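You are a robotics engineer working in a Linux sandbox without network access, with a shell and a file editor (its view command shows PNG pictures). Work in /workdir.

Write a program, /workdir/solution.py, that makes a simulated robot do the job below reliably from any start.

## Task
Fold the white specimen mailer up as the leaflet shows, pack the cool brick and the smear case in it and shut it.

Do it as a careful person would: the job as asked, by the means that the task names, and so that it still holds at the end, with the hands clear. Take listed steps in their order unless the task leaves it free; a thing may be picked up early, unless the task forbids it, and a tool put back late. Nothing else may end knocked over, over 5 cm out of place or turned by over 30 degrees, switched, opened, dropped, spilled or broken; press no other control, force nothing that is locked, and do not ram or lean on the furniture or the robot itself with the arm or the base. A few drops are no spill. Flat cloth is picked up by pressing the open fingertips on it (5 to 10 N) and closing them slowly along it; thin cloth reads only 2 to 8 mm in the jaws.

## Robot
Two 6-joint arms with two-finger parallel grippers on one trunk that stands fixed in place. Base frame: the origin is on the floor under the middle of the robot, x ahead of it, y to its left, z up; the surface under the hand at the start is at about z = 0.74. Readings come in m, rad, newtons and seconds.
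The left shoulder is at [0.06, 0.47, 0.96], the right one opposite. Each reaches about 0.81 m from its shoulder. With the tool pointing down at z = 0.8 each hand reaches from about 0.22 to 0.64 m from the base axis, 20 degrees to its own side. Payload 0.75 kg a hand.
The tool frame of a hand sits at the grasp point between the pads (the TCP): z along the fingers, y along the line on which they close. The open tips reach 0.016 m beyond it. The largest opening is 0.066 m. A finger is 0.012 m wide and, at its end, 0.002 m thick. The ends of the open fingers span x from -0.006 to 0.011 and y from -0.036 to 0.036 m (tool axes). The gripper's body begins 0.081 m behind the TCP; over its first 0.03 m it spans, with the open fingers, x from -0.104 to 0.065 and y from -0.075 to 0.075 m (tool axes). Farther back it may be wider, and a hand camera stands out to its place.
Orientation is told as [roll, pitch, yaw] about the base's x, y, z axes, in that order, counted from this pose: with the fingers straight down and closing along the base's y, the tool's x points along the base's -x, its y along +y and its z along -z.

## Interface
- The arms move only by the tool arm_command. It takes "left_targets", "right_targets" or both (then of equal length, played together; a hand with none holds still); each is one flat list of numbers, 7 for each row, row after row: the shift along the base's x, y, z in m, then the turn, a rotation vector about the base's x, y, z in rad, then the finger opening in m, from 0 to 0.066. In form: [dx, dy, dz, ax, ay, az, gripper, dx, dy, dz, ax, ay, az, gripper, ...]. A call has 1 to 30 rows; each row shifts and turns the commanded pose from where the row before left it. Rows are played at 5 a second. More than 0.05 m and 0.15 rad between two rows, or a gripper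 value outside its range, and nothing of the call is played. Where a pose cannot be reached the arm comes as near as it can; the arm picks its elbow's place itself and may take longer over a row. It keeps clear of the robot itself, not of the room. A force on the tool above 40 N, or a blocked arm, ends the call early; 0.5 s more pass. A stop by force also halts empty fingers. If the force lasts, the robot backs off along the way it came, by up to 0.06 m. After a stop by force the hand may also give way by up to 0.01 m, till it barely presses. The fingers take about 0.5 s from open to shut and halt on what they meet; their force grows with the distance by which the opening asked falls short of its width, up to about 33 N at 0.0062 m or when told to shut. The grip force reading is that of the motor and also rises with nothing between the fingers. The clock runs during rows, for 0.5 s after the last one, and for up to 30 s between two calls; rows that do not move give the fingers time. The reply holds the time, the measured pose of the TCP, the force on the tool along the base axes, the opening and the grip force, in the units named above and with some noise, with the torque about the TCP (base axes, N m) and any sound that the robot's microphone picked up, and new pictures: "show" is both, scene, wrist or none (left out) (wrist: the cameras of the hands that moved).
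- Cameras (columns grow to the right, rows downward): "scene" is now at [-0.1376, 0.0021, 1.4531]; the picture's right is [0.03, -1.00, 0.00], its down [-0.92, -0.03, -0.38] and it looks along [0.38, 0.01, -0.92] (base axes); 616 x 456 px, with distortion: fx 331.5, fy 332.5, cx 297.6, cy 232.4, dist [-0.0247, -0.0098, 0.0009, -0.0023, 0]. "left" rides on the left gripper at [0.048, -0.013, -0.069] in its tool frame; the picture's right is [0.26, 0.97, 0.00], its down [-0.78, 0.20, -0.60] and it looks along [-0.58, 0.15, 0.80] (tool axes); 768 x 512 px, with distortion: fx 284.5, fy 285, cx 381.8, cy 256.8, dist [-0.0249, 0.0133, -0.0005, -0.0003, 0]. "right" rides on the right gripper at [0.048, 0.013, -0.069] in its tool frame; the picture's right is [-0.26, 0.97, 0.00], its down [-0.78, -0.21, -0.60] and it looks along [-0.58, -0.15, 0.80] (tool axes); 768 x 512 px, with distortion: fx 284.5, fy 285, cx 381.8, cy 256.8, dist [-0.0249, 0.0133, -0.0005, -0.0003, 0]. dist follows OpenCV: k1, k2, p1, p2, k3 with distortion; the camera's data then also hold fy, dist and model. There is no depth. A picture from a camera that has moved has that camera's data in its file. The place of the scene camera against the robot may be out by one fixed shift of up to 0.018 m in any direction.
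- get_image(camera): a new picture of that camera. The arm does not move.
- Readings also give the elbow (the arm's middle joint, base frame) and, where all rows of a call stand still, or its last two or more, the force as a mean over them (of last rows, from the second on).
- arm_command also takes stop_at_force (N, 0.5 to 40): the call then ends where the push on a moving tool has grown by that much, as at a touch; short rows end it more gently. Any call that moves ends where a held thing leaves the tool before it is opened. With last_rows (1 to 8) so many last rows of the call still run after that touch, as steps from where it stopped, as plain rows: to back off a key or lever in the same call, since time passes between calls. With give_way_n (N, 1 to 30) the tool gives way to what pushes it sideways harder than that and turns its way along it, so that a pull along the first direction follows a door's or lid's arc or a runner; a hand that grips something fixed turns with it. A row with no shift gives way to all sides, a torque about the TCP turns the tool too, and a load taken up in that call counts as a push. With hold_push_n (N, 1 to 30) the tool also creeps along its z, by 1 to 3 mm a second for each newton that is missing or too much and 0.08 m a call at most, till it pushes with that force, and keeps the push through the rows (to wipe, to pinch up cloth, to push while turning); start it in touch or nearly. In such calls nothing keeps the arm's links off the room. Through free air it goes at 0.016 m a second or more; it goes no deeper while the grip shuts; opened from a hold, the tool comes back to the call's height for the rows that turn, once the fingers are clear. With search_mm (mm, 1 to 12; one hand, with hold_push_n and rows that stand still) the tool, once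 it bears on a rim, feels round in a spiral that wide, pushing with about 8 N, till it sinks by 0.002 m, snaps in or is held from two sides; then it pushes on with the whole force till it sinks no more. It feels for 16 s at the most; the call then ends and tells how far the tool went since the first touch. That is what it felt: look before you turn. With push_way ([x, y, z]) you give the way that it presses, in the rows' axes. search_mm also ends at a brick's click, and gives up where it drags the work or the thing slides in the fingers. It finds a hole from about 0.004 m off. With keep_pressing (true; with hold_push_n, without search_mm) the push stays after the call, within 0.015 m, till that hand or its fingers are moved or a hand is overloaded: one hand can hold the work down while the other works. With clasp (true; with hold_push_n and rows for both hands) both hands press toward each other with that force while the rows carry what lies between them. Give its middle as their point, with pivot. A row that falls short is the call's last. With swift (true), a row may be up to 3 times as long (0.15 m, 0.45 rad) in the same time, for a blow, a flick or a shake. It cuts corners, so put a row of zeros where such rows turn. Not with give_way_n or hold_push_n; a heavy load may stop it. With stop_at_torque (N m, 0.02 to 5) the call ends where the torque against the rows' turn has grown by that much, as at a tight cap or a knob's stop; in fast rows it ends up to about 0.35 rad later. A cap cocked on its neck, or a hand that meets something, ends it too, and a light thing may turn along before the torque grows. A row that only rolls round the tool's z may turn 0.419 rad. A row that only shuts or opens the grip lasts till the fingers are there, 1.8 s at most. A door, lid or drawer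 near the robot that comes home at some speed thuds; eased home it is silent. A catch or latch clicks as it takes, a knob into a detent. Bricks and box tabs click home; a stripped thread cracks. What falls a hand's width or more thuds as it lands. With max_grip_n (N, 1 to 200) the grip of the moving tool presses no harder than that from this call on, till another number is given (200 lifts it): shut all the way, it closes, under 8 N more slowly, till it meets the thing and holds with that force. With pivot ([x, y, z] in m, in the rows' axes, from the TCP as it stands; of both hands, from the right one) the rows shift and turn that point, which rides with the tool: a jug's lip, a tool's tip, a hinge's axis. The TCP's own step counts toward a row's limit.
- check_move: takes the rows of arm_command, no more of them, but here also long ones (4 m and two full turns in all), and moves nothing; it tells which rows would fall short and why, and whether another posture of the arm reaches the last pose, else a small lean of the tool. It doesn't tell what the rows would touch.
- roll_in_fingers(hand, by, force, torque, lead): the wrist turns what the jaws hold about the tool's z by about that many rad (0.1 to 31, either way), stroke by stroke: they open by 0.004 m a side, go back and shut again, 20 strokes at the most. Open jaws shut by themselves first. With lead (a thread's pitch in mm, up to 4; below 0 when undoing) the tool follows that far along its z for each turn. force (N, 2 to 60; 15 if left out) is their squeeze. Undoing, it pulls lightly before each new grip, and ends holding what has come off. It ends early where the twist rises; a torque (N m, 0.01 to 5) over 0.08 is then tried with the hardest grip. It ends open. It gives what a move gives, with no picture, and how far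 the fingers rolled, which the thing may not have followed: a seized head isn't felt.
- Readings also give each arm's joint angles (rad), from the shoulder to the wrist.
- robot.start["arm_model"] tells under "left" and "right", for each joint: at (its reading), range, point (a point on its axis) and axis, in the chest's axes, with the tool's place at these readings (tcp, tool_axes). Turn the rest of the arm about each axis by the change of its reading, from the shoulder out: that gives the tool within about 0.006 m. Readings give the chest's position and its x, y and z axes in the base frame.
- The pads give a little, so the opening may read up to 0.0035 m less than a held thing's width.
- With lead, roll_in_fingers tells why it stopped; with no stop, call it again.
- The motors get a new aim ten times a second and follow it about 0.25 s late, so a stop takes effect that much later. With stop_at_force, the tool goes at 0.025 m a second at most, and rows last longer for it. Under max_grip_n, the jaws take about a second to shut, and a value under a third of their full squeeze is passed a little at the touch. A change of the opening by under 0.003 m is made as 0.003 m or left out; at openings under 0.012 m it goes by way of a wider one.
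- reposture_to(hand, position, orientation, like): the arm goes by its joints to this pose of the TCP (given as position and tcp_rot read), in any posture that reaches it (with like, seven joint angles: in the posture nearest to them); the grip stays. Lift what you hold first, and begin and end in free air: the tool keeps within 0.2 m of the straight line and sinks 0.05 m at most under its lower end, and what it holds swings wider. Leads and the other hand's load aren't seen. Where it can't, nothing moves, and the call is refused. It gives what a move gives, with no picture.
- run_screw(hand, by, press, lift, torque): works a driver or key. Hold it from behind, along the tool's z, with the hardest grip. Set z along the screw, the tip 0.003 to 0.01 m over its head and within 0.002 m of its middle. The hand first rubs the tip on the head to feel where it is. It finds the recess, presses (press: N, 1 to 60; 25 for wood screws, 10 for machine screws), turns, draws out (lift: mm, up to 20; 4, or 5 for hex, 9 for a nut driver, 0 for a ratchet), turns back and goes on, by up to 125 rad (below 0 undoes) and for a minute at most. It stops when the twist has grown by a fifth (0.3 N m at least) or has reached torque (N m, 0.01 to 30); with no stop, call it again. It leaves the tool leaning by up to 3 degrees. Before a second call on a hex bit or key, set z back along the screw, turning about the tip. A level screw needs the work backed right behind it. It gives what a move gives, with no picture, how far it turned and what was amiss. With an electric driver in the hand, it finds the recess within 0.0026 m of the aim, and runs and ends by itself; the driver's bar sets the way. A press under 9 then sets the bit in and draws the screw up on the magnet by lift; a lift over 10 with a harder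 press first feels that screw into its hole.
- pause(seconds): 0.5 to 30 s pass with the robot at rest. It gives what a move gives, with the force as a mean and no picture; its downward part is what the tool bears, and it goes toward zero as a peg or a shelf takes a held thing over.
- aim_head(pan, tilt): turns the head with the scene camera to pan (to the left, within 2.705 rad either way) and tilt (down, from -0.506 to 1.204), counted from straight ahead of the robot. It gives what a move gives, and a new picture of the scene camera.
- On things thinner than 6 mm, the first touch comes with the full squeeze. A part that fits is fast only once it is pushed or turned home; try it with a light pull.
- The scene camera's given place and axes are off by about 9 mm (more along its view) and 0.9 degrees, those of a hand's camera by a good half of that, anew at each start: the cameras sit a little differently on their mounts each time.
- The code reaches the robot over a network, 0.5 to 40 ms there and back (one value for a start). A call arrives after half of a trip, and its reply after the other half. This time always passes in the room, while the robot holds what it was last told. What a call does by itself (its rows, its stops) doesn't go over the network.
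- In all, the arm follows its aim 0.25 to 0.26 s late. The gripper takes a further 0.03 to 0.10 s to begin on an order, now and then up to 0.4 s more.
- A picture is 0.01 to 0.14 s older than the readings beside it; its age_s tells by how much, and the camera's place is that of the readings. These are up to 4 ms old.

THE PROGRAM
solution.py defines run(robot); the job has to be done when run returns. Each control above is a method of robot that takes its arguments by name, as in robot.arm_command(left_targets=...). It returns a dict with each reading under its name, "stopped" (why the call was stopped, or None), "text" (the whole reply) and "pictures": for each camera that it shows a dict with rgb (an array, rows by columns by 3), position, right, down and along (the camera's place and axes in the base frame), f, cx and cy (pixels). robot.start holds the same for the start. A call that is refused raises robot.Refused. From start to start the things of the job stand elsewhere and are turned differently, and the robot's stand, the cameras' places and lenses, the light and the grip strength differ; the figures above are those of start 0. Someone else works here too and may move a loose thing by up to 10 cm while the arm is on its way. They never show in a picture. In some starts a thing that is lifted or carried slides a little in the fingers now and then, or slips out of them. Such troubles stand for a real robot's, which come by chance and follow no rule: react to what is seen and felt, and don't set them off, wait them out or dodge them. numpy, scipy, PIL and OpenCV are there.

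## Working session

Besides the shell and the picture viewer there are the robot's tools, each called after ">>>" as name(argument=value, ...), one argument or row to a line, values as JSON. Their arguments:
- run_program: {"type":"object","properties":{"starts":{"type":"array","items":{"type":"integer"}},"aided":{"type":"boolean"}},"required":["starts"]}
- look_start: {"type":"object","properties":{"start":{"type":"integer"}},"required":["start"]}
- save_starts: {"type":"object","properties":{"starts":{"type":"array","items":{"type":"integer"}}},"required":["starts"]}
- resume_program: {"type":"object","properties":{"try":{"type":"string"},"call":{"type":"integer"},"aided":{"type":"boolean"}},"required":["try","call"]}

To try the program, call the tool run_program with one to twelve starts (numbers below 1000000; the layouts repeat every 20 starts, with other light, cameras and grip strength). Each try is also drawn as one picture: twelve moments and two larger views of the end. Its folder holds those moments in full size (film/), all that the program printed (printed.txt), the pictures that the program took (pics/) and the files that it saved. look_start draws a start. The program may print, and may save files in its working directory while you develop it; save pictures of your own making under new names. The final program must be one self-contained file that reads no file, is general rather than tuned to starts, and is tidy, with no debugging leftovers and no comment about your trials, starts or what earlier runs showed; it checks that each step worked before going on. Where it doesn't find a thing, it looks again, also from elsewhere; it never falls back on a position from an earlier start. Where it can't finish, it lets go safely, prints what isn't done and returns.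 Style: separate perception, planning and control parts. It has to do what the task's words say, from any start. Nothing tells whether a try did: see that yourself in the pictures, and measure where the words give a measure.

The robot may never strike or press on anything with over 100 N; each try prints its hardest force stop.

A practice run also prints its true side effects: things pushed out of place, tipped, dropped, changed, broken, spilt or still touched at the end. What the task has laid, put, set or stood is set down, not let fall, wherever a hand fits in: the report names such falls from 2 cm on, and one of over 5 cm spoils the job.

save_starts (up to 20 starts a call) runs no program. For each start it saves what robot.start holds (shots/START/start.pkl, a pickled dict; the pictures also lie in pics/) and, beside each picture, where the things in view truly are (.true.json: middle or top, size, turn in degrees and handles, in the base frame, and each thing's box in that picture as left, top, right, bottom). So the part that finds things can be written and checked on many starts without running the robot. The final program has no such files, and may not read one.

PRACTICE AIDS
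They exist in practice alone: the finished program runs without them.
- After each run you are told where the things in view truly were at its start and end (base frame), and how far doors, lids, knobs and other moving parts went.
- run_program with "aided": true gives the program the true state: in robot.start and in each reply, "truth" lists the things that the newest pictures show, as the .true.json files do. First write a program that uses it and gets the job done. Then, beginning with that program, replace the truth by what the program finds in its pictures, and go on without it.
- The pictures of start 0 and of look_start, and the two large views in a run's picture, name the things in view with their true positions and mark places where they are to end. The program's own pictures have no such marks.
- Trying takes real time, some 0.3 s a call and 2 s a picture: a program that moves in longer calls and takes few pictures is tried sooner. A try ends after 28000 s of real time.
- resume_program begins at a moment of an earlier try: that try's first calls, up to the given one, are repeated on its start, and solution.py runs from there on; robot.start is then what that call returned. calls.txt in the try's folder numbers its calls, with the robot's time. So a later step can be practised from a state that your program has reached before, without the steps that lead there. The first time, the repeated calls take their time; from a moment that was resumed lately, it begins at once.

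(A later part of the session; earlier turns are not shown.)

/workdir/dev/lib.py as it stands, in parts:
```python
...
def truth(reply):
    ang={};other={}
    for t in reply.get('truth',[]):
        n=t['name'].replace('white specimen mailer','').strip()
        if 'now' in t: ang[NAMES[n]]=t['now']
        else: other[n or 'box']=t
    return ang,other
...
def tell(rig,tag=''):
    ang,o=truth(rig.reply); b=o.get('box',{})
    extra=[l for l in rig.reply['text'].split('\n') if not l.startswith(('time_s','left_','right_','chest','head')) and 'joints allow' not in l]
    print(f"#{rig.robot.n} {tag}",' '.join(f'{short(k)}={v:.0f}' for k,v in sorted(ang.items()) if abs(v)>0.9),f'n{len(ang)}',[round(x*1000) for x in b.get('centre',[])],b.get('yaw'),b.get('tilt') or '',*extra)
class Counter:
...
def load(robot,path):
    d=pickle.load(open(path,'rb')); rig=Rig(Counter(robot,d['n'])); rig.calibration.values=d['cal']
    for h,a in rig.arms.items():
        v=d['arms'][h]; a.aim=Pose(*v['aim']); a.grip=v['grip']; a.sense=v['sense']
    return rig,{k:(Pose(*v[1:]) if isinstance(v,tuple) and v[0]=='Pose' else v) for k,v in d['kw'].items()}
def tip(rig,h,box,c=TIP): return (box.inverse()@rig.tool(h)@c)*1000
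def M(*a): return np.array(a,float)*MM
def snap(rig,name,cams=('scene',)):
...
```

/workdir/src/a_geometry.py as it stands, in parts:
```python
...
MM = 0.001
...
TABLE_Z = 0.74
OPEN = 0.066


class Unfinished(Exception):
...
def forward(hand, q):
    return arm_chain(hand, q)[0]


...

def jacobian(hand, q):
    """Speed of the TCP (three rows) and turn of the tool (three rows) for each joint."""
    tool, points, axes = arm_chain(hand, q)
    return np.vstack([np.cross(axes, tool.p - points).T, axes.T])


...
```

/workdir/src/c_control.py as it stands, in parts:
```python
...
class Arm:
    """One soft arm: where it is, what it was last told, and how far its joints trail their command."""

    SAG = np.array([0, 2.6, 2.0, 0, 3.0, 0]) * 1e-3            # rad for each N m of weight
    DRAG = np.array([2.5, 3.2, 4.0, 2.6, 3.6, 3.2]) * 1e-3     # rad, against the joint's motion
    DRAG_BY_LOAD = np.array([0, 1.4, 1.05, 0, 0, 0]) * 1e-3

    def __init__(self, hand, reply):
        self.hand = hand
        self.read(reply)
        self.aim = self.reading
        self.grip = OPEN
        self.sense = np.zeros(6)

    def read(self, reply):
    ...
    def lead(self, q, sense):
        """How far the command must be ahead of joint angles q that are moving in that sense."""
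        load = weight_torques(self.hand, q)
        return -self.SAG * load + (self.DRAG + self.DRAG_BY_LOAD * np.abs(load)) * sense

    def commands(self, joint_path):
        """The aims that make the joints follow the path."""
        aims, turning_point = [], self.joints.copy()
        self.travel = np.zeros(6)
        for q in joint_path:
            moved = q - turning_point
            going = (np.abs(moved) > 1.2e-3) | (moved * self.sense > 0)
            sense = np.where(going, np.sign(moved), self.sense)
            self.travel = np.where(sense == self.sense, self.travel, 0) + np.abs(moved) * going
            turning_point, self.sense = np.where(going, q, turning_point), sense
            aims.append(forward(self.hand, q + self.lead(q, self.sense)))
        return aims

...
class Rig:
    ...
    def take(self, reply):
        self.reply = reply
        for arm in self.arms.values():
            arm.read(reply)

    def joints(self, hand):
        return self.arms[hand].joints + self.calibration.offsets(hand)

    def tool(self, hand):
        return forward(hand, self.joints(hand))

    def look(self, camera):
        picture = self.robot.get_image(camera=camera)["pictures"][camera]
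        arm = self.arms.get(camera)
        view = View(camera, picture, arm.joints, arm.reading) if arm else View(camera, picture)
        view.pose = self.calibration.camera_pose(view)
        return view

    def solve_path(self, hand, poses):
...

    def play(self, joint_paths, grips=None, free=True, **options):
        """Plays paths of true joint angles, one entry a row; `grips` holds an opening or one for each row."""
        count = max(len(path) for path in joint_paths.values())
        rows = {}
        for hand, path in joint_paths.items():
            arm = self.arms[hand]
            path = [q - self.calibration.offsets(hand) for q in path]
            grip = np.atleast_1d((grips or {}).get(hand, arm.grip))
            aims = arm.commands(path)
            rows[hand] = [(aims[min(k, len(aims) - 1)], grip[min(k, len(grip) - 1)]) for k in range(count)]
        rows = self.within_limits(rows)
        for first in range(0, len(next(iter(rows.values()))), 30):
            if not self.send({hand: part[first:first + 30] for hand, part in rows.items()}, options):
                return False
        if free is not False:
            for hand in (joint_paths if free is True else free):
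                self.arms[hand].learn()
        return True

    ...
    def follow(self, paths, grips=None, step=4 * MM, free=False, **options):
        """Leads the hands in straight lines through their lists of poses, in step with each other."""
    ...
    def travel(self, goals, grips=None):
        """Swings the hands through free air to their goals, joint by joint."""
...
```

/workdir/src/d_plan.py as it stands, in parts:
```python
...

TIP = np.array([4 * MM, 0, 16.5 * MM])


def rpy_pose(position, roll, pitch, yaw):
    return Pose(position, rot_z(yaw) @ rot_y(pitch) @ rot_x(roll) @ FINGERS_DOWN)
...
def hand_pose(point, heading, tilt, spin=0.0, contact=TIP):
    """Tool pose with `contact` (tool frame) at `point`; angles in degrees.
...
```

>>> resume_program(
  try="runs/006_start12",
  call=49,
  aided=true,
)

```text
start 12: the program crashed; ended at 106 s after 18 calls; force stops 0; side effects: none; picture: runs/016_start12/film.png
truly, at the start (base frame, m): white specimen mailer middle [0.336, 0.004, 0.741], turned -88.0 degrees; cool brick middle [0.305, 0.377, 0.748], turned -115.0 degrees; white specimen mailer inside top [0.34, 0.004, 0.743], turned -88.0 degrees; smear case middle [0.434, -0.285, 0.748], turned 118.0 degrees; white specimen mailer left inner wall middle [0.328, 0.195, 0.741], turned to 0.0 degrees (shut 90.0, open 0.0); white specimen mailer left wall top middle [0.329, 0.164, 0.741], turned to 0.0 degrees (shut 90.0, open 0.0); white specimen mailer left outer wall middle [0.331, 0.131, 0.741], turned to -0.0 degrees (shut 90.0, open 0.0); white specimen mailer left back ear middle [0.415, 0.127, 0.741], turned to 0.0 degrees (shut 90.0, open 0.0); white specimen mailer left front ear middle [0.247, 0.12, 0.741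], turned to -0.0 degrees (shut 90.0, open 0.0); white specimen mailer left lid wing middle [0.502, 0.119, 0.741], turned to 0.0 degrees (shut 90.0, open 0.0); white specimen mailer right front ear middle [0.257, -0.119, 0.741], turned to -0.0 degrees (shut 90.0, open 0.0); white specimen mailer back wall middle [0.421, 0.007, 0.741], turned to -0.0 degrees (shut 90.0, open 0.0); white specimen mailer right outer wall middle [0.341, -0.123, 0.741], turned to -0.0 degrees (shut 90.0, open 0.0); white specimen mailer front wall middle [0.251, 0.0, 0.741], turned to 0.0 degrees (shut 90.0, open 0.0); white specimen mailer right wall top middle [0.342, -0.156, 0.741], turned to 0.0 degrees (shut 90.0, open 0.0); white specimen mailer right inner wall middle [0.344, -0.188, 0.741], turned to 0.0 degrees (shut 90.0, open 0.0)
truly, at the end (base frame, m): white specimen mailer middle [0.337, 0.008, 0.742], turned -86.0 degrees; cool brick middle [0.305, 0.377, 0.748], turned -115.0 degrees; white specimen mailer inside top [0.341, 0.008, 0.743], turned -86.0 degrees; smear case middle [0.434, -0.285, 0.748], turned 118.0 degrees; white specimen mailer right back ear middle [0.429, -0.106, 0.741], turned to -0.0 degrees (shut 90.0, open 0.0); white specimen mailer right outer wall middle [0.345, -0.119, 0.742], turned to 0.0 degrees (shut 90.0, open 0.0); white specimen mailer right lid wing middle [0.514, -0.089, 0.742], turned to 0.0 degrees (shut 90.0, open 0.0); white specimen mailer right wall top middle [0.347, -0.152, 0.742], turned to 0.0 degrees (shut 90.0, open 0.0); white specimen mailer right inner wall middle [0.35, -0.183, 0.742], turned to 0.0 degrees (shut 90.0, open 0.0); white specimen mailer back wall middle [0.422, 0.014, 0.742], turned to 0.0 degrees (shut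 90.0, open 0.0); white specimen mailer lid middle [0.506, 0.019, 0.742], turned to -0.0 degrees (shut 90.0, open 0.0); white specimen mailer right front ear middle [0.261, -0.117, 0.742], turned to 0.0 degrees (shut 90.0, open 0.0); white specimen mailer front wall middle [0.251, 0.002, 0.742], turned to -0.0 degrees (shut 90.0, open 0.0); white specimen mailer tuck flap middle [0.586, 0.025, 0.741], turned to -0.0 degrees (shut 90.0, open 0.0); white specimen mailer left back ear middle [0.412, 0.133, 0.742], turned to 0.0 degrees (shut 90.0, open 0.0); white specimen mailer left lid wing middle [0.499, 0.127, 0.742], turned to 0.0 degrees (shut 90.0, open 0.0)
truly, parts that move: white specimen mailer left inner wall turns from 90 (shut) to 0 (open) degrees: 0 at the start, 0 to 0 on the way, 0 at the end; white specimen mailer left wall top turns from 90 (shut) to 0 (open) degrees: 0 at the start, 0 to 0 on the way, 0 at the end; white specimen mailer left outer wall turns from 90 (shut) to 0 (open) degrees: -0 at the start, -0 to -0 on the way, -0 at the end; white specimen mailer left back ear turns from 90 (shut) to 0 (open) degrees: 0 at the start, 0 to 0 on the way, 0 at the end; white specimen mailer left front ear turns from 90 (shut) to 0 (open) degrees: -0 at the start, -0 to -0 on the way, -0 at the end; white specimen mailer left lid wing turns from 90 (shut) to 0 (open) degrees: 0 at the start, 0 to 0 on the way, 0 at the end; white specimen mailer right front ear turns from 90 (shut) to 0 (open) degrees: -0 at the start, -0 to -0 on the way, 0 at the end; white specimen mailer back wall turns from 90 (shut) to 0 (open) degrees: -0 at the start, -0 to -0 on the way, 0 at the end
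#54 (-87, 5, 2) B[ 80.29 -85.72   5.09] A[  80.19 -151.57    2.61] F[ 0.5 -0.2  1.4] w0.0659 g0.0  n12 [336, 4, 741] -88.0 
#55 (-87, 2, 2) B[ 79.7  -86.63   3.37] A[  80.27 -152.08    0.88] F[ 1.  -0.7  3.1] w0.0655 g0.0  n12 [336, 4, 742] -88.0 
#56 (-87, 0, 2) B[ 80.57 -85.92   3.27] A[  81.16 -151.36    0.57] F[-3.2 -3.9  3.1] w0.0655 g0.1  n12 [336, 4, 742] -87.0 
#57 (-87, -2, 2) B[ 82.25 -84.56   3.44] A[  82.45 -150.4     0.57] F[-3.3 -3.9  7.5] w0.0659 g0.1  n12 [337, 5, 741] -87.0 
#58 shut B[ 83.17 -88.39   3.36] A[  83.23 -147.22    0.65] F[-2.5 -2.4  6.4] w0.0589 g5.4  n12 [337, 3, 742] -87.0 
#59 (-90.55, -2, 0) B[ 83.52 -94.17   3.2 ] A[  83.35 -144.87    2.8 ] F[-4.2 -4.6  5. ] w0.0507 g4.2 RBE=2 n12 [337, 5, 742] -87.0 
#60 (-90.55, -2, -3) B[ 84.37 -98.25   3.89] A[  84.14 -142.72    5.55] F[-3.6 -2.6  6.1] w0.0445 g5.4 RBE=5 n12 [337, 7, 742] -86.0 
#61 (-90.55, -2, -6) B[  85.07 -101.05    4.81] A[  84.96 -140.67    8.59] F[-3.5 -4.   6.5] w0.0398 g7.2 RBE=8 n12 [337, 8, 742] -86.0 
#62 (-90.55, -2, -10) B[  83.74 -106.9     3.58] A[  83.62 -131.55    7.73] F[-2.6 -3.3  4.1] w0.025 g0.0  n12 [337, 9, 742] -86.0 
#65 (-90.55, -2, -15) B[  80.39 -118.96    5.87] A[  80.39 -118.96    5.87] F[-4.7 -4.7  1.7] w0.0 g18.9  n12 [337, 8, 742] -86.0 
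#66 (-90.55, -2, -20) B[  81.44 -117.87    8.8 ] A[  81.44 -117.87    8.8 ] F[-4.2 -5.4  1.4] w0.0 g18.9  n12 [337, 8, 742] -86.0 
#67 (-90.55, -2, -25) B[  80.82 -117.89   10.47] A[  80.82 -117.89   10.47] F[-5.  -6.4  1.6] w0.0 g18.6  n12 [337, 8, 742] -86.0 
Traceback (most recent call last):
  File "solution.py", line 19, in run
    go(-87-(66-w)/2,-2,t,w)
    ~~^^^^^^^^^^^^^^^^^^^^^
  File "solution.py", line 14, in go
    rig.follow({'right':[R(v,z,t,w)]},step=0.002); st((v,z,t))
    ~~~~~~~~~~^^^^^^^^^^^^^^^^^^^^^^^^^^^^^^^^^^^
  File "/workdir/src/c_control.py", line 165, in follow
    return self.play({hand: self.solve_path(hand, dense[hand]) for hand in paths}, openings, free, **options)
                            ~~~~~~~~~~~~~~~^^^^^^^^^^^^^^^^^^^
  File "/workdir/src/c_control.py", line 99, in solve_path
    raise Unfinished(f"the {hand} hand cannot reach {np.round(pose.p, 3)}")
<run_path>.Unfinished: the right hand cannot reach [ 0.43 -0.1   0.77]
```

```bash
cd /workdir && python - <<'EOF'
p='src/c_control.py'; s=open(p).read()
s=s.replace("""    DRAG_BY_LOAD =""","""    STIFFNESS = np.array([80.0, 450, 350, 40, 80, 10])         # N m for each rad
    DRAG_BY_LOAD =""")
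s=s.replace("""    def commands(self, joint_path):
        \"\"\"The aims that make the joints follow the path.\"\"\"
        aims, turning_point = [], self.joints.copy()
        self.travel = np.zeros(6)
        for q in joint_path:
""","""    def commands(self, joint_path, pushes):
        \"\"\"The aims that make the joints follow the path while the fingertips push with the given forces.\"\"\"
        aims, turning_point = [], self.joints.copy()
        self.travel = np.zeros(6)
        for q, push in zip(joint_path, pushes):
""")
s=s.replace("""            aims.append(forward(self.hand, q + self.lead(q, self.sense)))""","""            strain = jacobian(self.hand, q, TIP)[:3].T @ push / self.STIFFNESS
            aims.append(forward(self.hand, q + self.lead(q, self.sense) + strain))""")
s=s.replace("def play(self, joint_paths, grips=None, free=True, **options):","def play(self, joint_paths, grips=None, free=True, pushes=None, **options):")
s=s.replace("aims = arm.commands(path)","aims = arm.commands(path, np.broadcast_to((pushes or {}).get(hand, np.zeros(3)), (len(path), 3)))")
open(p,'w').write(s)
p='src/a_geometry.py'; s=open(p).read()
s=s.replace('''def jacobian(hand, q):
    """Speed of the TCP (three rows)''','''def jacobian(hand, q, point=(0, 0, 0)):
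    """Speed of a point of the tool (three rows)''').replace("np.cross(axes, tool.p - points).T","np.cross(axes, tool @ point - points).T")
s=s.replace("OPEN = 0.066\n","OPEN = 0.066\nTIP = np.array([4 * MM, 0, 16.5 * MM])\n")
open(p,'w').write(s)
p='src/d_plan.py'; s=open(p).read()
s=s.replace("TIP = np.array([4 * MM, 0, 16.5 * MM])\n\n\n","")
open(p,'w').write(s)
EOF
cat > solution.py <<'EOF'
exec(open('/workdir/dev/lib.py').read())
def run(robot):
    rig,kw=load(robot,'/workdir/runs/006_start12/s0.pkl'); B=kw['blank']
    W=0.03; C=M(4,-15,16.5)
    L=lambda z: B@hand_pose(M(85,20,z),-90,30,180)
    R=lambda v,z,t=3: B@hand_pose(M(80,v,z),90,t,-90,C)
    rig.travel({'left':L(100),'right':R(-153,100)},{'right':W})
    rig.follow({'left':[L(22)],'right':[R(-153,20)]},step=0.01,free=True)
    rig.follow({'left':[L(10)],'right':[R(-153,8)]},step=0.004,free=True)
    rig.look('scene')
    for zl,z,f in ((7,5,0),(5,3,0),(5,1.5,6),(5,0.5,12),(5,0.3,15)):
        rig.follow({'left':[L(zl)],'right':[R(-153,z)]},step=0.002,pushes={'left':(0,0,-f)})
        print(z,tip(rig,'left',B),rig.arms['left'].force,tip(rig,'right',B,C),rig.arms['right'].force)
    def go(u,z,f=(0,0,0),t=3):
        rig.follow({'right':[R(u,z,t)]},step=0.002,pushes={'right':B.R@f})
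        tell(rig,f"{u:.0f},{z:.0f} {tip(rig,'right',B,C)} {rig.arms['right'].force}")
    go(-150,0.3); go(-149,0.3,(0,2,0)); go(-149,0.3,(0,4,0)); go(-149,0.3,(0,6,0))
    for a in (3,6,10,15,20,25,30,35,40,50,60,70,80,90):
        t=np.radians(a); go(-94.8-54*np.cos(t)-np.sin(t),1.4+54*np.sin(t)-np.cos(t),6*np.array([0,np.cos(t),-np.sin(t)]))
        if a in (30,): snap(rig,'up',('scene','right'))
    go(-96,62);go(-130,62)
    rig.take(rig.robot.pause(seconds=5)); tell(rig)
EOF
```

```text
(no output)
```

>>> resume_program(
  try="runs/006_start12",
  call=49,
  aided=true,
)

```text
start 12: the program ran to its end; ended at 127 s after 32 calls; force stops 0; side effects: post box back is still touched; picture: runs/017_start12/film.png
truly, at the start (base frame, m): white specimen mailer middle [0.336, 0.004, 0.741], turned -88.0 degrees; cool brick middle [0.305, 0.377, 0.748], turned -115.0 degrees; white specimen mailer inside top [0.34, 0.004, 0.743], turned -88.0 degrees; smear case middle [0.434, -0.285, 0.748], turned 118.0 degrees; white specimen mailer left inner wall middle [0.328, 0.195, 0.741], turned to 0.0 degrees (shut 90.0, open 0.0); white specimen mailer left wall top middle [0.329, 0.164, 0.741], turned to 0.0 degrees (shut 90.0, open 0.0); white specimen mailer left outer wall middle [0.331, 0.131, 0.741], turned to -0.0 degrees (shut 90.0, open 0.0); white specimen mailer left back ear middle [0.415, 0.127, 0.741], turned to 0.0 degrees (shut 90.0, open 0.0); white specimen mailer left front ear middle [0.247, 0.12, 0.741], turned to -0.0 degrees (shut 90.0, open 0.0); white specimen mailer left lid wing middle [0.502, 0.119, 0.741], turned to 0.0 degrees (shut 90.0, open 0.0); white specimen mailer right front ear middle [0.257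, -0.119, 0.741], turned to -0.0 degrees (shut 90.0, open 0.0); white specimen mailer back wall middle [0.421, 0.007, 0.741], turned to -0.0 degrees (shut 90.0, open 0.0); white specimen mailer right outer wall middle [0.341, -0.123, 0.741], turned to -0.0 degrees (shut 90.0, open 0.0); white specimen mailer front wall middle [0.251, 0.0, 0.741], turned to 0.0 degrees (shut 90.0, open 0.0); white specimen mailer right wall top middle [0.342, -0.156, 0.741], turned to 0.0 degrees (shut 90.0, open 0.0); white specimen mailer right inner wall middle [0.344, -0.188, 0.741], turned to 0.0 degrees (shut 90.0, open 0.0)
truly, at the end (base frame, m): white specimen mailer middle [0.336, 0.003, 0.742], turned -88.0 degrees; cool brick middle [0.305, 0.377, 0.748], turned -115.0 degrees; white specimen mailer inside top [0.34, 0.004, 0.743], turned -88.0 degrees; smear case middle [0.434, -0.285, 0.748], turned 118.0 degrees; white specimen mailer back wall middle [0.422, 0.007, 0.741], turned to -0.0 degrees (shut 90.0, open 0.0); white specimen mailer right back ear middle [0.425, -0.113, 0.742], turned to 0.0 degrees (shut 90.0, open 0.0); white specimen mailer lid middle [0.505, 0.01, 0.741], turned to 0.0 degrees (shut 90.0, open 0.0); white specimen mailer left back ear middle [0.415, 0.127, 0.742], turned to 0.0 degrees (shut 90.0, open 0.0); white specimen mailer right outer wall middle [0.341, -0.124, 0.742], turned to -0.0 degrees (shut 90.0, open 0.0); white specimen mailer right lid wing middle [0.511, -0.098, 0.742], turned to 0.0 degrees (shut 90.0, open 0.0); white specimen mailer left lid wing middle [0.502, 0.119, 0.742], turned to 0.0 degrees (shut 90.0, open 0.0); white specimen mailer right wall top middle [0.343, -0.156, 0.742], turned to -0.0 degrees (shut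 90.0, open 0.0); white specimen mailer left outer wall middle [0.331, 0.131, 0.742], turned to 0.0 degrees (shut 90.0, open 0.0); white specimen mailer right inner wall middle [0.344, -0.188, 0.742], turned to -0.0 degrees (shut 90.0, open 0.0); white specimen mailer left wall top middle [0.33, 0.163, 0.742], turned to -0.0 degrees (shut 90.0, open 0.0); white specimen mailer tuck flap middle [0.586, 0.014, 0.742], turned to -0.0 degrees (shut 90.0, open 0.0)
truly, parts that move: white specimen mailer left inner wall turns from 90 (shut) to 0 (open) degrees: 0 at the start, 0 to 0 on the way, 0 at the end; white specimen mailer left wall top turns from 90 (shut) to 0 (open) degrees: 0 at the start, 0 to 0 on the way, -0 at the end; white specimen mailer left outer wall turns from 90 (shut) to 0 (open) degrees: -0 at the start, -0 to -0 on the way, 0 at the end; white specimen mailer left back ear turns from 90 (shut) to 0 (open) degrees: 0 at the start, 0 to 0 on the way, 0 at the end; white specimen mailer left front ear turns from 90 (shut) to 0 (open) degrees: -0 at the start, -0 to -0 on the way, -0 at the end; white specimen mailer left lid wing turns from 90 (shut) to 0 (open) degrees: 0 at the start, 0 to 0 on the way, 0 at the end; white specimen mailer right front ear turns from 90 (shut) to 0 (open) degrees: -0 at the start, -0 to -0 on the way, 0 at the end; white specimen mailer back wall turns from 90 (shut) to 0 (open) degrees: -0 at the start, -0 to -0 on the way, -0 at the end
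5 [86.58 19.61  6.7 ] [-3.5  4.1  3.3] [  80.8  -150.89    3.96] [0.  0.8 1.3]
3 [86.89 18.45  6.82] [-1.4  3.4  2.7] [  80.02 -153.08    1.76] [0.8 0.4 1.4]
1.5 [86.92 18.45  6.49] [-2.9  4.2  7.5] [  80.12 -153.09    1.55] [-1.3 -3.   5.1]
0.5 [87.03 18.64  6.29] [ 3.3 -2.5 12.9] [  80.33 -152.78    1.54] [-3.  -1.1  6.9]
0.3 [86.92 18.61  6.33] [ 4.5 -3.6 12.3] [  80.42 -152.78    1.54] [-2.2 -2.3  6.4]
#59 -150,0 [  82.   -150.88    1.82] [-4.2 -4.5  4.1]  n12 [336, 3, 742] -88.0 
#60 -149,0 [  83.22 -147.94    1.57] [-2.5 -5.3  2.9]  n12 [336, 3, 742] -88.0 
#61 -149,0 [  83.43 -147.87    1.44] [ 4.3 -0.4 -0.6]  n12 [336, 3, 742] -88.0 
#62 -149,0 [  83.41 -147.67    1.35] [ -4.7 -10.2   4.4]  n12 [336, 3, 742] -88.0 
#63 -149,3 [  83.19 -148.06    2.24] [ 3.1 -3.4 -2.4]  n12 [336, 3, 742] -88.0 
#64 -149,6 [  83.16 -147.78    3.88] [ 5.4 -1.7 -2.5] RBE=3 n12 [336, 3, 742] -88.0 
#65 -148,10 [  82.41 -147.52    7.41] [ 4.3 -1.6 -3.1] RBE=6 n12 [336, 3, 742] -88.0 
#66 -147,14 [  71.03 -134.71   12.58] [ 0.8  2.4 -2. ]  n12 [336, 3, 742] -88.0 
#67 -146,19 [  74.79 -130.87   19.52] [-0.4  0.3 -3.2]  n12 [336, 3, 742] -88.0 
#68 -144,23 [  73.17 -131.87   22.28] [ 4.5  5.  -2.2]  n12 [336, 3, 742] -88.0 
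#69 -142,28 [  74.42 -129.06   27.45] [ 0.8 -0.5 -2.1]  n12 [336, 3, 742] -88.0 
#72 -140,32 [  75.55 -126.47   31.65] [ 1.5  0.4 -2. ]  n12 [336, 3, 742] -88.0 
#73 -137,35 [  75.32 -125.27   37.42] [-0.3  0.1 -2.6]  n12 [336, 3, 742] -88.0 
#74 -130,42 [  74.81 -120.97   39.1 ] [-3.4 -3.2  0.4]  n12 [336, 3, 742] -88.0 
#75 -123,48 [  75.32 -117.05   44.28] [-3.7 -3.5  0.3]  n12 [336, 3, 742] -88.0 
#76 -114,52 [  76.66 -110.22   49.07] [-3.4 -3.2  0.3]  n12 [336, 3, 742] -88.0 
#77 -105,54 [  78.05 -104.51   50.75] [-4.  -4.2 -0.2]  n12 [336, 3, 742] -88.0 
#78 -96,55 [ 80.69 -98.25  51.06] [-4.1 -4.7  0.6]  n12 [336, 3, 742] -88.0 
#79 -96,62 [ 81.78 -95.81  62.04] [ 1.7 -0.3 -2.3]  n12 [336, 3, 742] -88.0 
#80 -130,62 [  81.6  -129.49   62.08] [ 1.2  1.8 -2.8]  n12 [336, 3, 742] -88.0 
#81   n12 [336, 3, 742] -88.0
```

```bash
cd /workdir && sed -i "s/{short(k)}={v:.0f}/{short(k)}={v:.1f}/" dev/lib.py && cat > solution.py <<'EOF'
exec(open('/workdir/dev/lib.py').read())
def run(robot):
    rig,kw=load(robot,'/workdir/runs/006_start12/s0.pkl'); B=kw['blank']
    W=0.03; C=M(4,-15,16.5)
    L=lambda z: B@hand_pose(M(85,20,z),-90,30,180)
    R=lambda v,z,t=3: B@hand_pose(M(80,v,z),90,t,-90,C)
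    rig.travel({'left':L(100),'right':R(-153,100)},{'right':W})
    rig.follow({'left':[L(22)],'right':[R(-153,20)]},step=0.01,free=True)
    rig.follow({'left':[L(10)]},step=0.004,free=True)
    rig.follow({'left':[L(5)]},step=0.002,pushes={'left':(0,0,-15)})
    rig.look('scene')
    def go(u,z,f=(0,0,0),t=3,**kw):
        rig.follow({'right':[R(u,z,t)]},pushes={'right':B.R@f},**kw)
    def st(t): tell(rig,f"{t} {tip(rig,'right',B,C)} {rig.arms['right'].force}")
    for P,A,n in ((3,5,1),(3,20,2),(3,45,4),(6,45,4)):
        go(-153,20,step=0.01,free=True); go(-153,8,free=True); go(-153,0.8,step=0.002); go(-149,0.8,(0,P,0),step=0.001); st(f'P{P}')
        ts=np.radians(np.linspace(0,A,n+1)[1:])
        path=[R(-94.8-54*np.cos(t)-np.sin(t),1.9+54*np.sin(t)-np.cos(t)) for t in ts]
        rig.play({'right':rig.solve_path('right',path)},free=False,pushes={'right':[B.R@(0,P*np.cos(t),-P*np.sin(t)) for t in ts]}); st(A)
        for k in range(2): rig.take(rig.robot.pause(seconds=1)); st('wait')
        go(-170,40,step=0.02); st('off')
EOF
```

```text
(no output)
```

>>> resume_program(
  try="runs/006_start12",
  call=49,
  aided=true,
)

```text
start 12: the program ran to its end; ended at 127 s after 37 calls; force stops 0; side effects: post box back is still touched; picture: runs/018_start12/film.png
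truly, at the start (base frame, m): white specimen mailer middle [0.336, 0.004, 0.741], turned -88.0 degrees; cool brick middle [0.305, 0.377, 0.748], turned -115.0 degrees; white specimen mailer inside top [0.34, 0.004, 0.743], turned -88.0 degrees; smear case middle [0.434, -0.285, 0.748], turned 118.0 degrees; white specimen mailer left inner wall middle [0.328, 0.195, 0.741], turned to 0.0 degrees (shut 90.0, open 0.0); white specimen mailer left wall top middle [0.329, 0.164, 0.741], turned to 0.0 degrees (shut 90.0, open 0.0); white specimen mailer left outer wall middle [0.331, 0.131, 0.741], turned to -0.0 degrees (shut 90.0, open 0.0); white specimen mailer left back ear middle [0.415, 0.127, 0.741], turned to 0.0 degrees (shut 90.0, open 0.0); white specimen mailer left front ear middle [0.247, 0.12, 0.741], turned to -0.0 degrees (shut 90.0, open 0.0); white specimen mailer left lid wing middle [0.502, 0.119, 0.741], turned to 0.0 degrees (shut 90.0, open 0.0); white specimen mailer right front ear middle [0.257, -0.119, 0.741], turned to -0.0 degrees (shut 90.0, open 0.0); white specimen mailer back wall middle [0.421, 0.007, 0.741], turned to -0.0 degrees (shut 90.0, open 0.0); white specimen mailer right outer wall middle [0.341, -0.123, 0.741], turned to -0.0 degrees (shut 90.0, open 0.0); white specimen mailer front wall middle [0.251, 0.0, 0.741], turned to 0.0 degrees (shut 90.0, open 0.0); white specimen mailer right wall top middle [0.342, -0.156, 0.741], turned to 0.0 degrees (shut 90.0, open 0.0); white specimen mailer right inner wall middle [0.344, -0.188, 0.741], turned to 0.0 degrees (shut 90.0, open 0.0)
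truly, at the end (base frame, m): white specimen mailer middle [0.337, 0.003, 0.742], turned -88.0 degrees; cool brick middle [0.305, 0.377, 0.748], turned -115.0 degrees; white specimen mailer inside top [0.341, 0.003, 0.743], turned -88.0 degrees; smear case middle [0.434, -0.285, 0.748], turned 118.0 degrees; white specimen mailer back wall middle [0.422, 0.007, 0.741], turned to -0.0 degrees (shut 90.0, open 0.0); white specimen mailer right back ear middle [0.425, -0.113, 0.747], turned to 12.5 degrees (shut 90.0, open 0.0); white specimen mailer left back ear middle [0.416, 0.126, 0.742], turned to 0.0 degrees (shut 90.0, open 0.0); white specimen mailer lid middle [0.506, 0.01, 0.741], turned to 0.0 degrees (shut 90.0, open 0.0); white specimen mailer right wall top middle [0.343, -0.157, 0.742], turned to -0.0 degrees (shut 90.0, open 0.0); white specimen mailer right outer wall middle [0.342, -0.124, 0.742], turned to 0.0 degrees (shut 90.0, open 0.0); white specimen mailer right inner wall middle [0.344, -0.188, 0.742], turned to -0.0 degrees (shut 90.0, open 0.0); white specimen mailer right lid wing middle [0.511, -0.098, 0.742], turned to 0.0 degrees (shut 90.0, open 0.0); white specimen mailer left lid wing middle [0.502, 0.118, 0.742], turned to 0.0 degrees (shut 90.0, open 0.0); white specimen mailer left outer wall middle [0.332, 0.131, 0.742], turned to 0.0 degrees (shut 90.0, open 0.0); white specimen mailer left wall top middle [0.33, 0.163, 0.742], turned to -0.0 degrees (shut 90.0, open 0.0); white specimen mailer tuck flap middle [0.586, 0.013, 0.742], turned to -0.0 degrees (shut 90.0, open 0.0)
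truly, parts that move: white specimen mailer left inner wall turns from 90 (shut) to 0 (open) degrees: 0 at the start, 0 to 0 on the way, 0 at the end; white specimen mailer left wall top turns from 90 (shut) to 0 (open) degrees: 0 at the start, 0 to 0 on the way, -0 at the end; white specimen mailer left outer wall turns from 90 (shut) to 0 (open) degrees: -0 at the start, -0 to -0 on the way, 0 at the end; white specimen mailer left back ear turns from 90 (shut) to 0 (open) degrees: 0 at the start, 0 to 0 on the way, 0 at the end; white specimen mailer left front ear turns from 90 (shut) to 0 (open) degrees: -0 at the start, -0 to -0 on the way, -0 at the end; white specimen mailer left lid wing turns from 90 (shut) to 0 (open) degrees: 0 at the start, 0 to 0 on the way, 0 at the end; white specimen mailer right front ear turns from 90 (shut) to 0 (open) degrees: -0 at the start, -0 to -0 on the way, -0 at the end; white specimen mailer back wall turns from 90 (shut) to 0 (open) degrees: -0 at the start, -0 to -0 on the way, -0 at the end
#58 P3 [  79.95 -141.69    3.02] [-3.8 -4.7  2.9]  n12 [336, 3, 742] -88.0 
#59 5 [  78.12 -143.      6.53] [ 3.5  3.8 -3.5]  n12 [336, 3, 742] -88.0 
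#60 wait [  77.85 -143.26    6.73] [ 4.2  3.3 -3.2]  n12 [336, 3, 742] -88.0 
#61 wait [  77.85 -143.26    6.73] [ 4.   3.4 -2.9]  n12 [336, 3, 742] -88.0 
#62 off [  82.16 -170.91   39.69] [ 4.3  4.1 -3.4]  n12 [336, 3, 742] -88.0 
#66 P3 [  79.57 -148.22    1.65] [-3.9 -7.4  3.4]  n12 [336, 3, 742] -88.0 
#67 20 [  74.38 -138.05   20.44] [-0.5  0.3 -2.2] RBE=1.2 n12 [336, 3, 742] -88.0 
#68 wait [  74.54 -137.96   20.64] [ 0.4  1.  -2.5] RBE=1.2 n12 [336, 3, 742] -88.0 
#69 wait [  74.54 -137.96   20.64] [-0.1  0.1 -2.7] RBE=1.2 n12 [336, 3, 742] -88.0 
#70 off [  82.98 -169.9    41.47] [ 4.8  3.7 -1.9] RBE=1.2 n12 [337, 3, 742] -88.0 
#74 P3 [  82.77 -148.48    1.73] [-3.3 -6.9  2. ]  n12 [337, 3, 742] -88.0 
#75 45 [  76.93 -126.95   39.  ] [ 0.3  1.5 -3. ]  n12 [336, 3, 742] -88.0 
#76 wait [  77.16 -126.73   39.9 ] [ 0.   1.4 -3. ]  n12 [337, 3, 742] -88.0 
#77 wait [  77.16 -126.73   39.9 ] [ 0.4  0.6 -3. ]  n12 [337, 3, 742] -88.0 
#78 off [  79.69 -170.01   40.46] [ 5.4  4.6 -3.2]  n12 [337, 3, 742] -88.0 
#82 P6 [  80.7  -148.15    1.44] [ -4.7 -10.6   3. ]  n12 [337, 3, 742] -88.0 
#83 45 [  72.8  -122.26   38.67] [-0.5  0.6 -2.9] RBE=12.5 n12 [337, 3, 742] -88.0 
#84 wait [  72.71 -122.16   38.88] [-0.2  0.  -3.4] RBE=12.5 n12 [337, 3, 742] -88.0 
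#85 wait [  72.71 -122.16   38.88] [ 0.7  0.1 -2.7] RBE=12.5 n12 [337, 3, 742] -88.0 
#86 off [  82.44 -170.08   40.08] [ 4.6  3.3 -1.6] RBE=12.5 n12 [337, 3, 742] -88.0
```

```bash
cd /workdir && cat > solution.py <<'EOF'
exec(open('/workdir/dev/lib.py').read())
def run(robot):
    rig,kw=load(robot,'/workdir/runs/006_start12/s0.pkl'); B=kw['blank']
    W=0.03; C=M(4,-15,16.5)
    L=lambda z: B@hand_pose(M(85,20,z),-90,30,180)
    R=lambda v,z,t=12: B@hand_pose(M(80,v,z),90,t,-90,C)
    rig.travel({'left':L(100),'right':R(-153,100)},{'right':W})
    rig.follow({'left':[L(22)],'right':[R(-153,20)]},step=0.01,free=True)
    rig.follow({'left':[L(10)]},step=0.004,free=True)
    rig.follow({'left':[L(5)]},step=0.002,pushes={'left':(0,0,-15)})
    rig.look('scene')
    def go(u,z,f=(0,0,0),t=12,**kw):
        rig.follow({'right':[R(u,z,t)]},pushes={'right':B.R@f},**kw)
    def st(t): tell(rig,f"{t} {tip(rig,'right',B,C)} {rig.arms['right'].force}")
    go(-153,8,free=True); go(-153,0,step=0.002); st('down'); P=5; go(-149,0,(0,P,0),step=0.001); st(f'P{P}')
    for a in (5,10,15,20,25,30,40,50,60):
        t=np.radians(a); go(-94.8-54*np.cos(t)-np.sin(t),1.4+54*np.sin(t)-np.cos(t),P*np.array([0,np.cos(t),-np.sin(t)]),step=0.003); st(a)
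    go(-160,50,step=0.02); st('off')
EOF
```

```text
(no output)
```

>>> resume_program(
  try="runs/006_start12",
  call=49,
  aided=true,
)

```text
start 12: the program ran to its end; ended at 101 s after 18 calls; force stops 0; side effects: post box back is still touched; picture: runs/019_start12/film.png
truly, at the start (base frame, m): white specimen mailer middle [0.336, 0.004, 0.741], turned -88.0 degrees; cool brick middle [0.305, 0.377, 0.748], turned -115.0 degrees; white specimen mailer inside top [0.34, 0.004, 0.743], turned -88.0 degrees; smear case middle [0.434, -0.285, 0.748], turned 118.0 degrees; white specimen mailer left inner wall middle [0.328, 0.195, 0.741], turned to 0.0 degrees (shut 90.0, open 0.0); white specimen mailer left wall top middle [0.329, 0.164, 0.741], turned to 0.0 degrees (shut 90.0, open 0.0); white specimen mailer left outer wall middle [0.331, 0.131, 0.741], turned to -0.0 degrees (shut 90.0, open 0.0); white specimen mailer left back ear middle [0.415, 0.127, 0.741], turned to 0.0 degrees (shut 90.0, open 0.0); white specimen mailer left front ear middle [0.247, 0.12, 0.741], turned to -0.0 degrees (shut 90.0, open 0.0); white specimen mailer left lid wing middle [0.502, 0.119, 0.741], turned to 0.0 degrees (shut 90.0, open 0.0); white specimen mailer right front ear middle [0.257, -0.119, 0.741], turned to -0.0 degrees (shut 90.0, open 0.0); white specimen mailer back wall middle [0.421, 0.007, 0.741], turned to -0.0 degrees (shut 90.0, open 0.0); white specimen mailer right outer wall middle [0.341, -0.123, 0.741], turned to -0.0 degrees (shut 90.0, open 0.0); white specimen mailer front wall middle [0.251, 0.0, 0.741], turned to 0.0 degrees (shut 90.0, open 0.0); white specimen mailer right wall top middle [0.342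, -0.156, 0.741], turned to 0.0 degrees (shut 90.0, open 0.0); white specimen mailer right inner wall middle [0.344, -0.188, 0.741], turned to 0.0 degrees (shut 90.0, open 0.0)
truly, at the end (base frame, m): white specimen mailer middle [0.337, 0.003, 0.742], turned -88.0 degrees; cool brick middle [0.305, 0.377, 0.748], turned -115.0 degrees; white specimen mailer inside top [0.341, 0.003, 0.743], turned -88.0 degrees; smear case middle [0.434, -0.285, 0.748], turned 118.0 degrees; white specimen mailer back wall middle [0.422, 0.007, 0.741], turned to 0.0 degrees (shut 90.0, open 0.0); white specimen mailer right back ear middle [0.426, -0.113, 0.742], turned to 0.0 degrees (shut 90.0, open 0.0); white specimen mailer left back ear middle [0.416, 0.126, 0.742], turned to 0.0 degrees (shut 90.0, open 0.0); white specimen mailer lid middle [0.506, 0.01, 0.741], turned to 0.0 degrees (shut 90.0, open 0.0); white specimen mailer right wall top middle [0.343, -0.157, 0.742], turned to -0.0 degrees (shut 90.0, open 0.0); white specimen mailer right outer wall middle [0.342, -0.124, 0.742], turned to 0.0 degrees (shut 90.0, open 0.0); white specimen mailer left lid wing middle [0.502, 0.118, 0.742], turned to 0.0 degrees (shut 90.0, open 0.0); white specimen mailer right lid wing middle [0.511, -0.098, 0.742], turned to 0.0 degrees (shut 90.0, open 0.0); white specimen mailer right inner wall middle [0.344, -0.188, 0.742], turned to -0.0 degrees (shut 90.0, open 0.0); white specimen mailer left outer wall middle [0.331, 0.131, 0.742], turned to 0.0 degrees (shut 90.0, open 0.0); white specimen mailer left wall top middle [0.33, 0.163, 0.742], turned to -0.0 degrees (shut 90.0, open 0.0); white specimen mailer tuck flap middle [0.586, 0.013, 0.742], turned to -0.0 degrees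 (shut 90.0, open 0.0)
truly, parts that move: white specimen mailer left inner wall turns from 90 (shut) to 0 (open) degrees: 0 at the start, 0 to 0 on the way, 0 at the end; white specimen mailer left wall top turns from 90 (shut) to 0 (open) degrees: 0 at the start, 0 to 0 on the way, -0 at the end; white specimen mailer left outer wall turns from 90 (shut) to 0 (open) degrees: -0 at the start, -0 to -0 on the way, 0 at the end; white specimen mailer left back ear turns from 90 (shut) to 0 (open) degrees: 0 at the start, 0 to 0 on the way, 0 at the end; white specimen mailer left front ear turns from 90 (shut) to 0 (open) degrees: -0 at the start, -0 to -0 on the way, -0 at the end; white specimen mailer left lid wing turns from 90 (shut) to 0 (open) degrees: 0 at the start, 0 to 0 on the way, 0 at the end; white specimen mailer right front ear turns from 90 (shut) to 0 (open) degrees: -0 at the start, -0 to -0 on the way, -0 at the end; white specimen mailer back wall turns from 90 (shut) to 0 (open) degrees: -0 at the start, -0 to -0 on the way, 0 at the end
#56 down [  81.86 -153.02    0.92] [-1.7 -1.6  1.8]  n12 [336, 3, 742] -88.0 
#57 P5 [  81.   -148.12    1.11] [-5.6 -8.   1.7]  n12 [336, 3, 742] -88.0 
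#58 5 [  79.94 -148.27    4.27] [ 4.3 -1.3 -3.3] RBE=3.6 n12 [336, 3, 742] -88.0 
#59 10 [  79.76 -147.8     8.65] [ 3.4 -0.9 -3.4] RBE=8.1 n12 [336, 3, 742] -88.0 
#60 15 [  75.1  -141.65   13.55] [ 2.8  1.1 -3.2]  n12 [337, 3, 742] -88.0 
#61 20 [  74.45 -135.7    19.8 ] [ 1.1  0.6 -2.7]  n12 [337, 3, 742] -88.0 
#62 25 [  75.03 -135.59   23.05] [ 4.2  4.1 -3.8]  n12 [337, 3, 742] -88.0 
#63 30 [  76.99 -131.95   30.31] [ 2.9  2.6 -2.1]  n12 [337, 3, 742] -88.0 
#64 40 [  74.86 -129.16   35.74] [-0.5 -0.2 -3.2]  n12 [337, 3, 742] -88.0 
#65 50 [  75.98 -124.65   41.45] [-0.5  1.  -2.3]  n12 [337, 3, 742] -88.0 
#66 60 [  78.57 -120.43   46.76] [-3.2 -3.4  1.1]  n12 [337, 3, 742] -88.0 
#67 off [  82.95 -163.29   50.04] [ 3.7  3.4 -1.4]  n12 [337, 3, 742] -88.0
```

```bash
cd /workdir && python - <<'EOF'
s=open('solution.py').read()
a=s.index("    for a in (5,10")
s=s[:a]+'''    for a in (4,6,8,9,10,11,12,13,14,15):
        t=np.radians(a); go(-94.8-54*np.cos(t)-np.sin(t),1.4+54*np.sin(t)-np.cos(t),P*np.array([0,np.cos(t),-np.sin(t)]),step=0.003); st(a)
        if a in (4,8):
            for k in range(3): rig.take(rig.robot.pause(seconds=2)); st('wait')
        if a==8: cv2.imwrite('z.png',cv2.resize(rig.look('right').raw[::-1,::-1,::-1][130:330,280:580],None,fx=4,fy=4,interpolation=cv2.INTER_CUBIC))
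'''
open('solution.py','w').write(s)
EOF
```

```text
(no output)
```

>>> resume_program(
  try="runs/006_start12",
  call=49,
  aided=true,
)

```text
start 12: the program ran to its end; ended at 114 s after 25 calls; force stops 0; side effects: post box back is still touched; picture: runs/020_start12/film.png
truly, at the start (base frame, m): white specimen mailer middle [0.336, 0.004, 0.741], turned -88.0 degrees; cool brick middle [0.305, 0.377, 0.748], turned -115.0 degrees; white specimen mailer inside top [0.34, 0.004, 0.743], turned -88.0 degrees; smear case middle [0.434, -0.285, 0.748], turned 118.0 degrees; white specimen mailer left inner wall middle [0.328, 0.195, 0.741], turned to 0.0 degrees (shut 90.0, open 0.0); white specimen mailer left wall top middle [0.329, 0.164, 0.741], turned to 0.0 degrees (shut 90.0, open 0.0); white specimen mailer left outer wall middle [0.331, 0.131, 0.741], turned to -0.0 degrees (shut 90.0, open 0.0); white specimen mailer left back ear middle [0.415, 0.127, 0.741], turned to 0.0 degrees (shut 90.0, open 0.0); white specimen mailer left front ear middle [0.247, 0.12, 0.741], turned to -0.0 degrees (shut 90.0, open 0.0); white specimen mailer left lid wing middle [0.502, 0.119, 0.741], turned to 0.0 degrees (shut 90.0, open 0.0); white specimen mailer right front ear middle [0.257, -0.119, 0.741], turned to -0.0 degrees (shut 90.0, open 0.0); white specimen mailer back wall middle [0.421, 0.007, 0.741], turned to -0.0 degrees (shut 90.0, open 0.0); white specimen mailer right outer wall middle [0.341, -0.123, 0.741], turned to -0.0 degrees (shut 90.0, open 0.0); white specimen mailer front wall middle [0.251, 0.0, 0.741], turned to 0.0 degrees (shut 90.0, open 0.0); white specimen mailer right wall top middle [0.342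, -0.156, 0.741], turned to 0.0 degrees (shut 90.0, open 0.0); white specimen mailer right inner wall middle [0.344, -0.188, 0.741], turned to 0.0 degrees (shut 90.0, open 0.0)
truly, at the end (base frame, m): white specimen mailer middle [0.336, 0.004, 0.742], turned -88.0 degrees; cool brick middle [0.305, 0.377, 0.748], turned -115.0 degrees; white specimen mailer inside top [0.34, 0.004, 0.743], turned -88.0 degrees; smear case middle [0.434, -0.285, 0.748], turned 118.0 degrees; white specimen mailer right back ear middle [0.425, -0.113, 0.742], turned to 0.0 degrees (shut 90.0, open 0.0); white specimen mailer back wall middle [0.422, 0.007, 0.741], turned to -0.0 degrees (shut 90.0, open 0.0); white specimen mailer right outer wall middle [0.342, -0.124, 0.742], turned to 0.0 degrees (shut 90.0, open 0.0); white specimen mailer left back ear middle [0.415, 0.127, 0.742], turned to 0.0 degrees (shut 90.0, open 0.0); white specimen mailer right wall top middle [0.343, -0.156, 0.742], turned to -0.0 degrees (shut 90.0, open 0.0); white specimen mailer lid middle [0.506, 0.011, 0.741], turned to 0.0 degrees (shut 90.0, open 0.0); white specimen mailer right lid wing middle [0.511, -0.097, 0.742], turned to 0.0 degrees (shut 90.0, open 0.0); white specimen mailer right inner wall middle [0.344, -0.188, 0.742], turned to -0.0 degrees (shut 90.0, open 0.0); white specimen mailer left lid wing middle [0.502, 0.119, 0.742], turned to 0.0 degrees (shut 90.0, open 0.0); white specimen mailer left outer wall middle [0.331, 0.131, 0.742], turned to 0.0 degrees (shut 90.0, open 0.0); white specimen mailer left wall top middle [0.33, 0.163, 0.742], turned to -0.0 degrees (shut 90.0, open 0.0); white specimen mailer right front ear middle [0.257, -0.12, 0.742], turned to -0.0 degrees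 (shut 90.0, open 0.0)
truly, parts that move: white specimen mailer left inner wall turns from 90 (shut) to 0 (open) degrees: 0 at the start, 0 to 0 on the way, 0 at the end; white specimen mailer left wall top turns from 90 (shut) to 0 (open) degrees: 0 at the start, 0 to 0 on the way, -0 at the end; white specimen mailer left outer wall turns from 90 (shut) to 0 (open) degrees: -0 at the start, -0 to -0 on the way, 0 at the end; white specimen mailer left back ear turns from 90 (shut) to 0 (open) degrees: 0 at the start, 0 to 0 on the way, 0 at the end; white specimen mailer left front ear turns from 90 (shut) to 0 (open) degrees: -0 at the start, -0 to -0 on the way, -0 at the end; white specimen mailer left lid wing turns from 90 (shut) to 0 (open) degrees: 0 at the start, 0 to 0 on the way, 0 at the end; white specimen mailer right front ear turns from 90 (shut) to 0 (open) degrees: -0 at the start, -0 to -0 on the way, -0 at the end; white specimen mailer back wall turns from 90 (shut) to 0 (open) degrees: -0 at the start, -0 to -0 on the way, -0 at the end
#56 down [  81.74 -152.98    0.87] [0.5 0.4 3.5]  n12 [336, 4, 742] -88.0 
#57 P5 [  81.07 -147.54    1.3 ] [-4.5 -8.4  1.7]  n12 [336, 4, 742] -88.0 
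#58 4 [  80.92 -147.78    3.82] [ 5.4 -1.3 -3.2] RBE=3.1 n12 [336, 4, 742] -88.0 
#59 wait [  80.83 -147.77    3.92] [ 4.5 -0.9 -3.3] RBE=3.2 n12 [336, 4, 742] -88.0 
#60 wait [  80.83 -147.77    3.92] [ 4.4 -0.5 -3.2] RBE=3.2 n12 [336, 4, 742] -88.0 
#61 wait [  80.83 -147.77    3.92] [ 5.   0.1 -3.4] RBE=3.2 n12 [336, 4, 742] -88.0 
#62 6 [  80.8  -147.62    6.48] [ 4.8  0.7 -2.7] RBE=5.7 n12 [336, 4, 742] -88.0 
#63 8 [  80.21 -147.54    7.87] [ 3.5 -1.8 -3.8] RBE=6.9 n12 [336, 4, 742] -88.0 
#64 wait [  80.17 -147.54    7.87] [ 3.6 -0.9 -2.9] RBE=6.9 n12 [336, 4, 742] -88.0 
#65 wait [  80.17 -147.54    7.87] [ 3.3 -1.2 -3. ] RBE=6.9 n12 [336, 4, 742] -88.0 
#66 wait [  80.17 -147.54    7.87] [ 3.3 -0.2 -3.1] RBE=6.9 n12 [336, 4, 742] -88.0 
#68 9 [  80.22 -147.04    9.94] [ 0.1 -3.5 -2.7] RBE=9.2 n12 [336, 4, 742] -88.0 
#69 10 [  80.71 -146.96    9.93] [ 2.1 -2.  -2.7] RBE=9.1 n12 [336, 4, 742] -88.0 
#70 11 [  80.46 -146.86   11.4 ] [ 5.9  2.1 -2.1] RBE=10.6 n12 [336, 4, 742] -88.0 
#71 12 [  80.46 -146.86   11.69] [ 5.2  0.3 -3.1] RBE=10.9 n12 [336, 4, 742] -88.0 
#72 13 [  80.5  -146.78   12.39] [ 4.4  0.  -3.9] RBE=11.7 n12 [336, 4, 742] -88.0 
#73 14 [  73.84 -133.25   16.73] [ 0.4 -0.2 -3.2]  n12 [336, 4, 742] -88.0 
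#74 15 [  73.93 -136.22   16.02] [ 3.3  3.7 -2.8]  n12 [336, 4, 742] -88.0
```

```bash
cd /workdir && python - <<'EOF'
s=open('solution.py').read()
a=s.index("    for a in (4,6")
s=s[:a].replace("P=5; go(-149,0,(0,P,0),step=0.001)","go(-149,0,(0,3,0),step=0.001); go(-149,0.5,(0,7,0),step=0.001); P=11; go(-149,1,(0,P,0),step=0.001)").replace("(0,0,-15)","(0,0,-22)")+'''    for a in (4,8,12,15,18,21,24,27,30,35,40,50,60):
        t=np.radians(a); go(-94.8-54*np.cos(t)-np.sin(t),1.4+54*np.sin(t)-np.cos(t),P*np.array([0,np.cos(t),-np.sin(t)]),step=0.003); st(a)
        if truth(rig.reply)[0]['right back ear']<a-10: break
    go(-140,70,step=0.02); st('off')
'''
open('solution.py','w').write(s)
EOF
```

```text
(no output)
```

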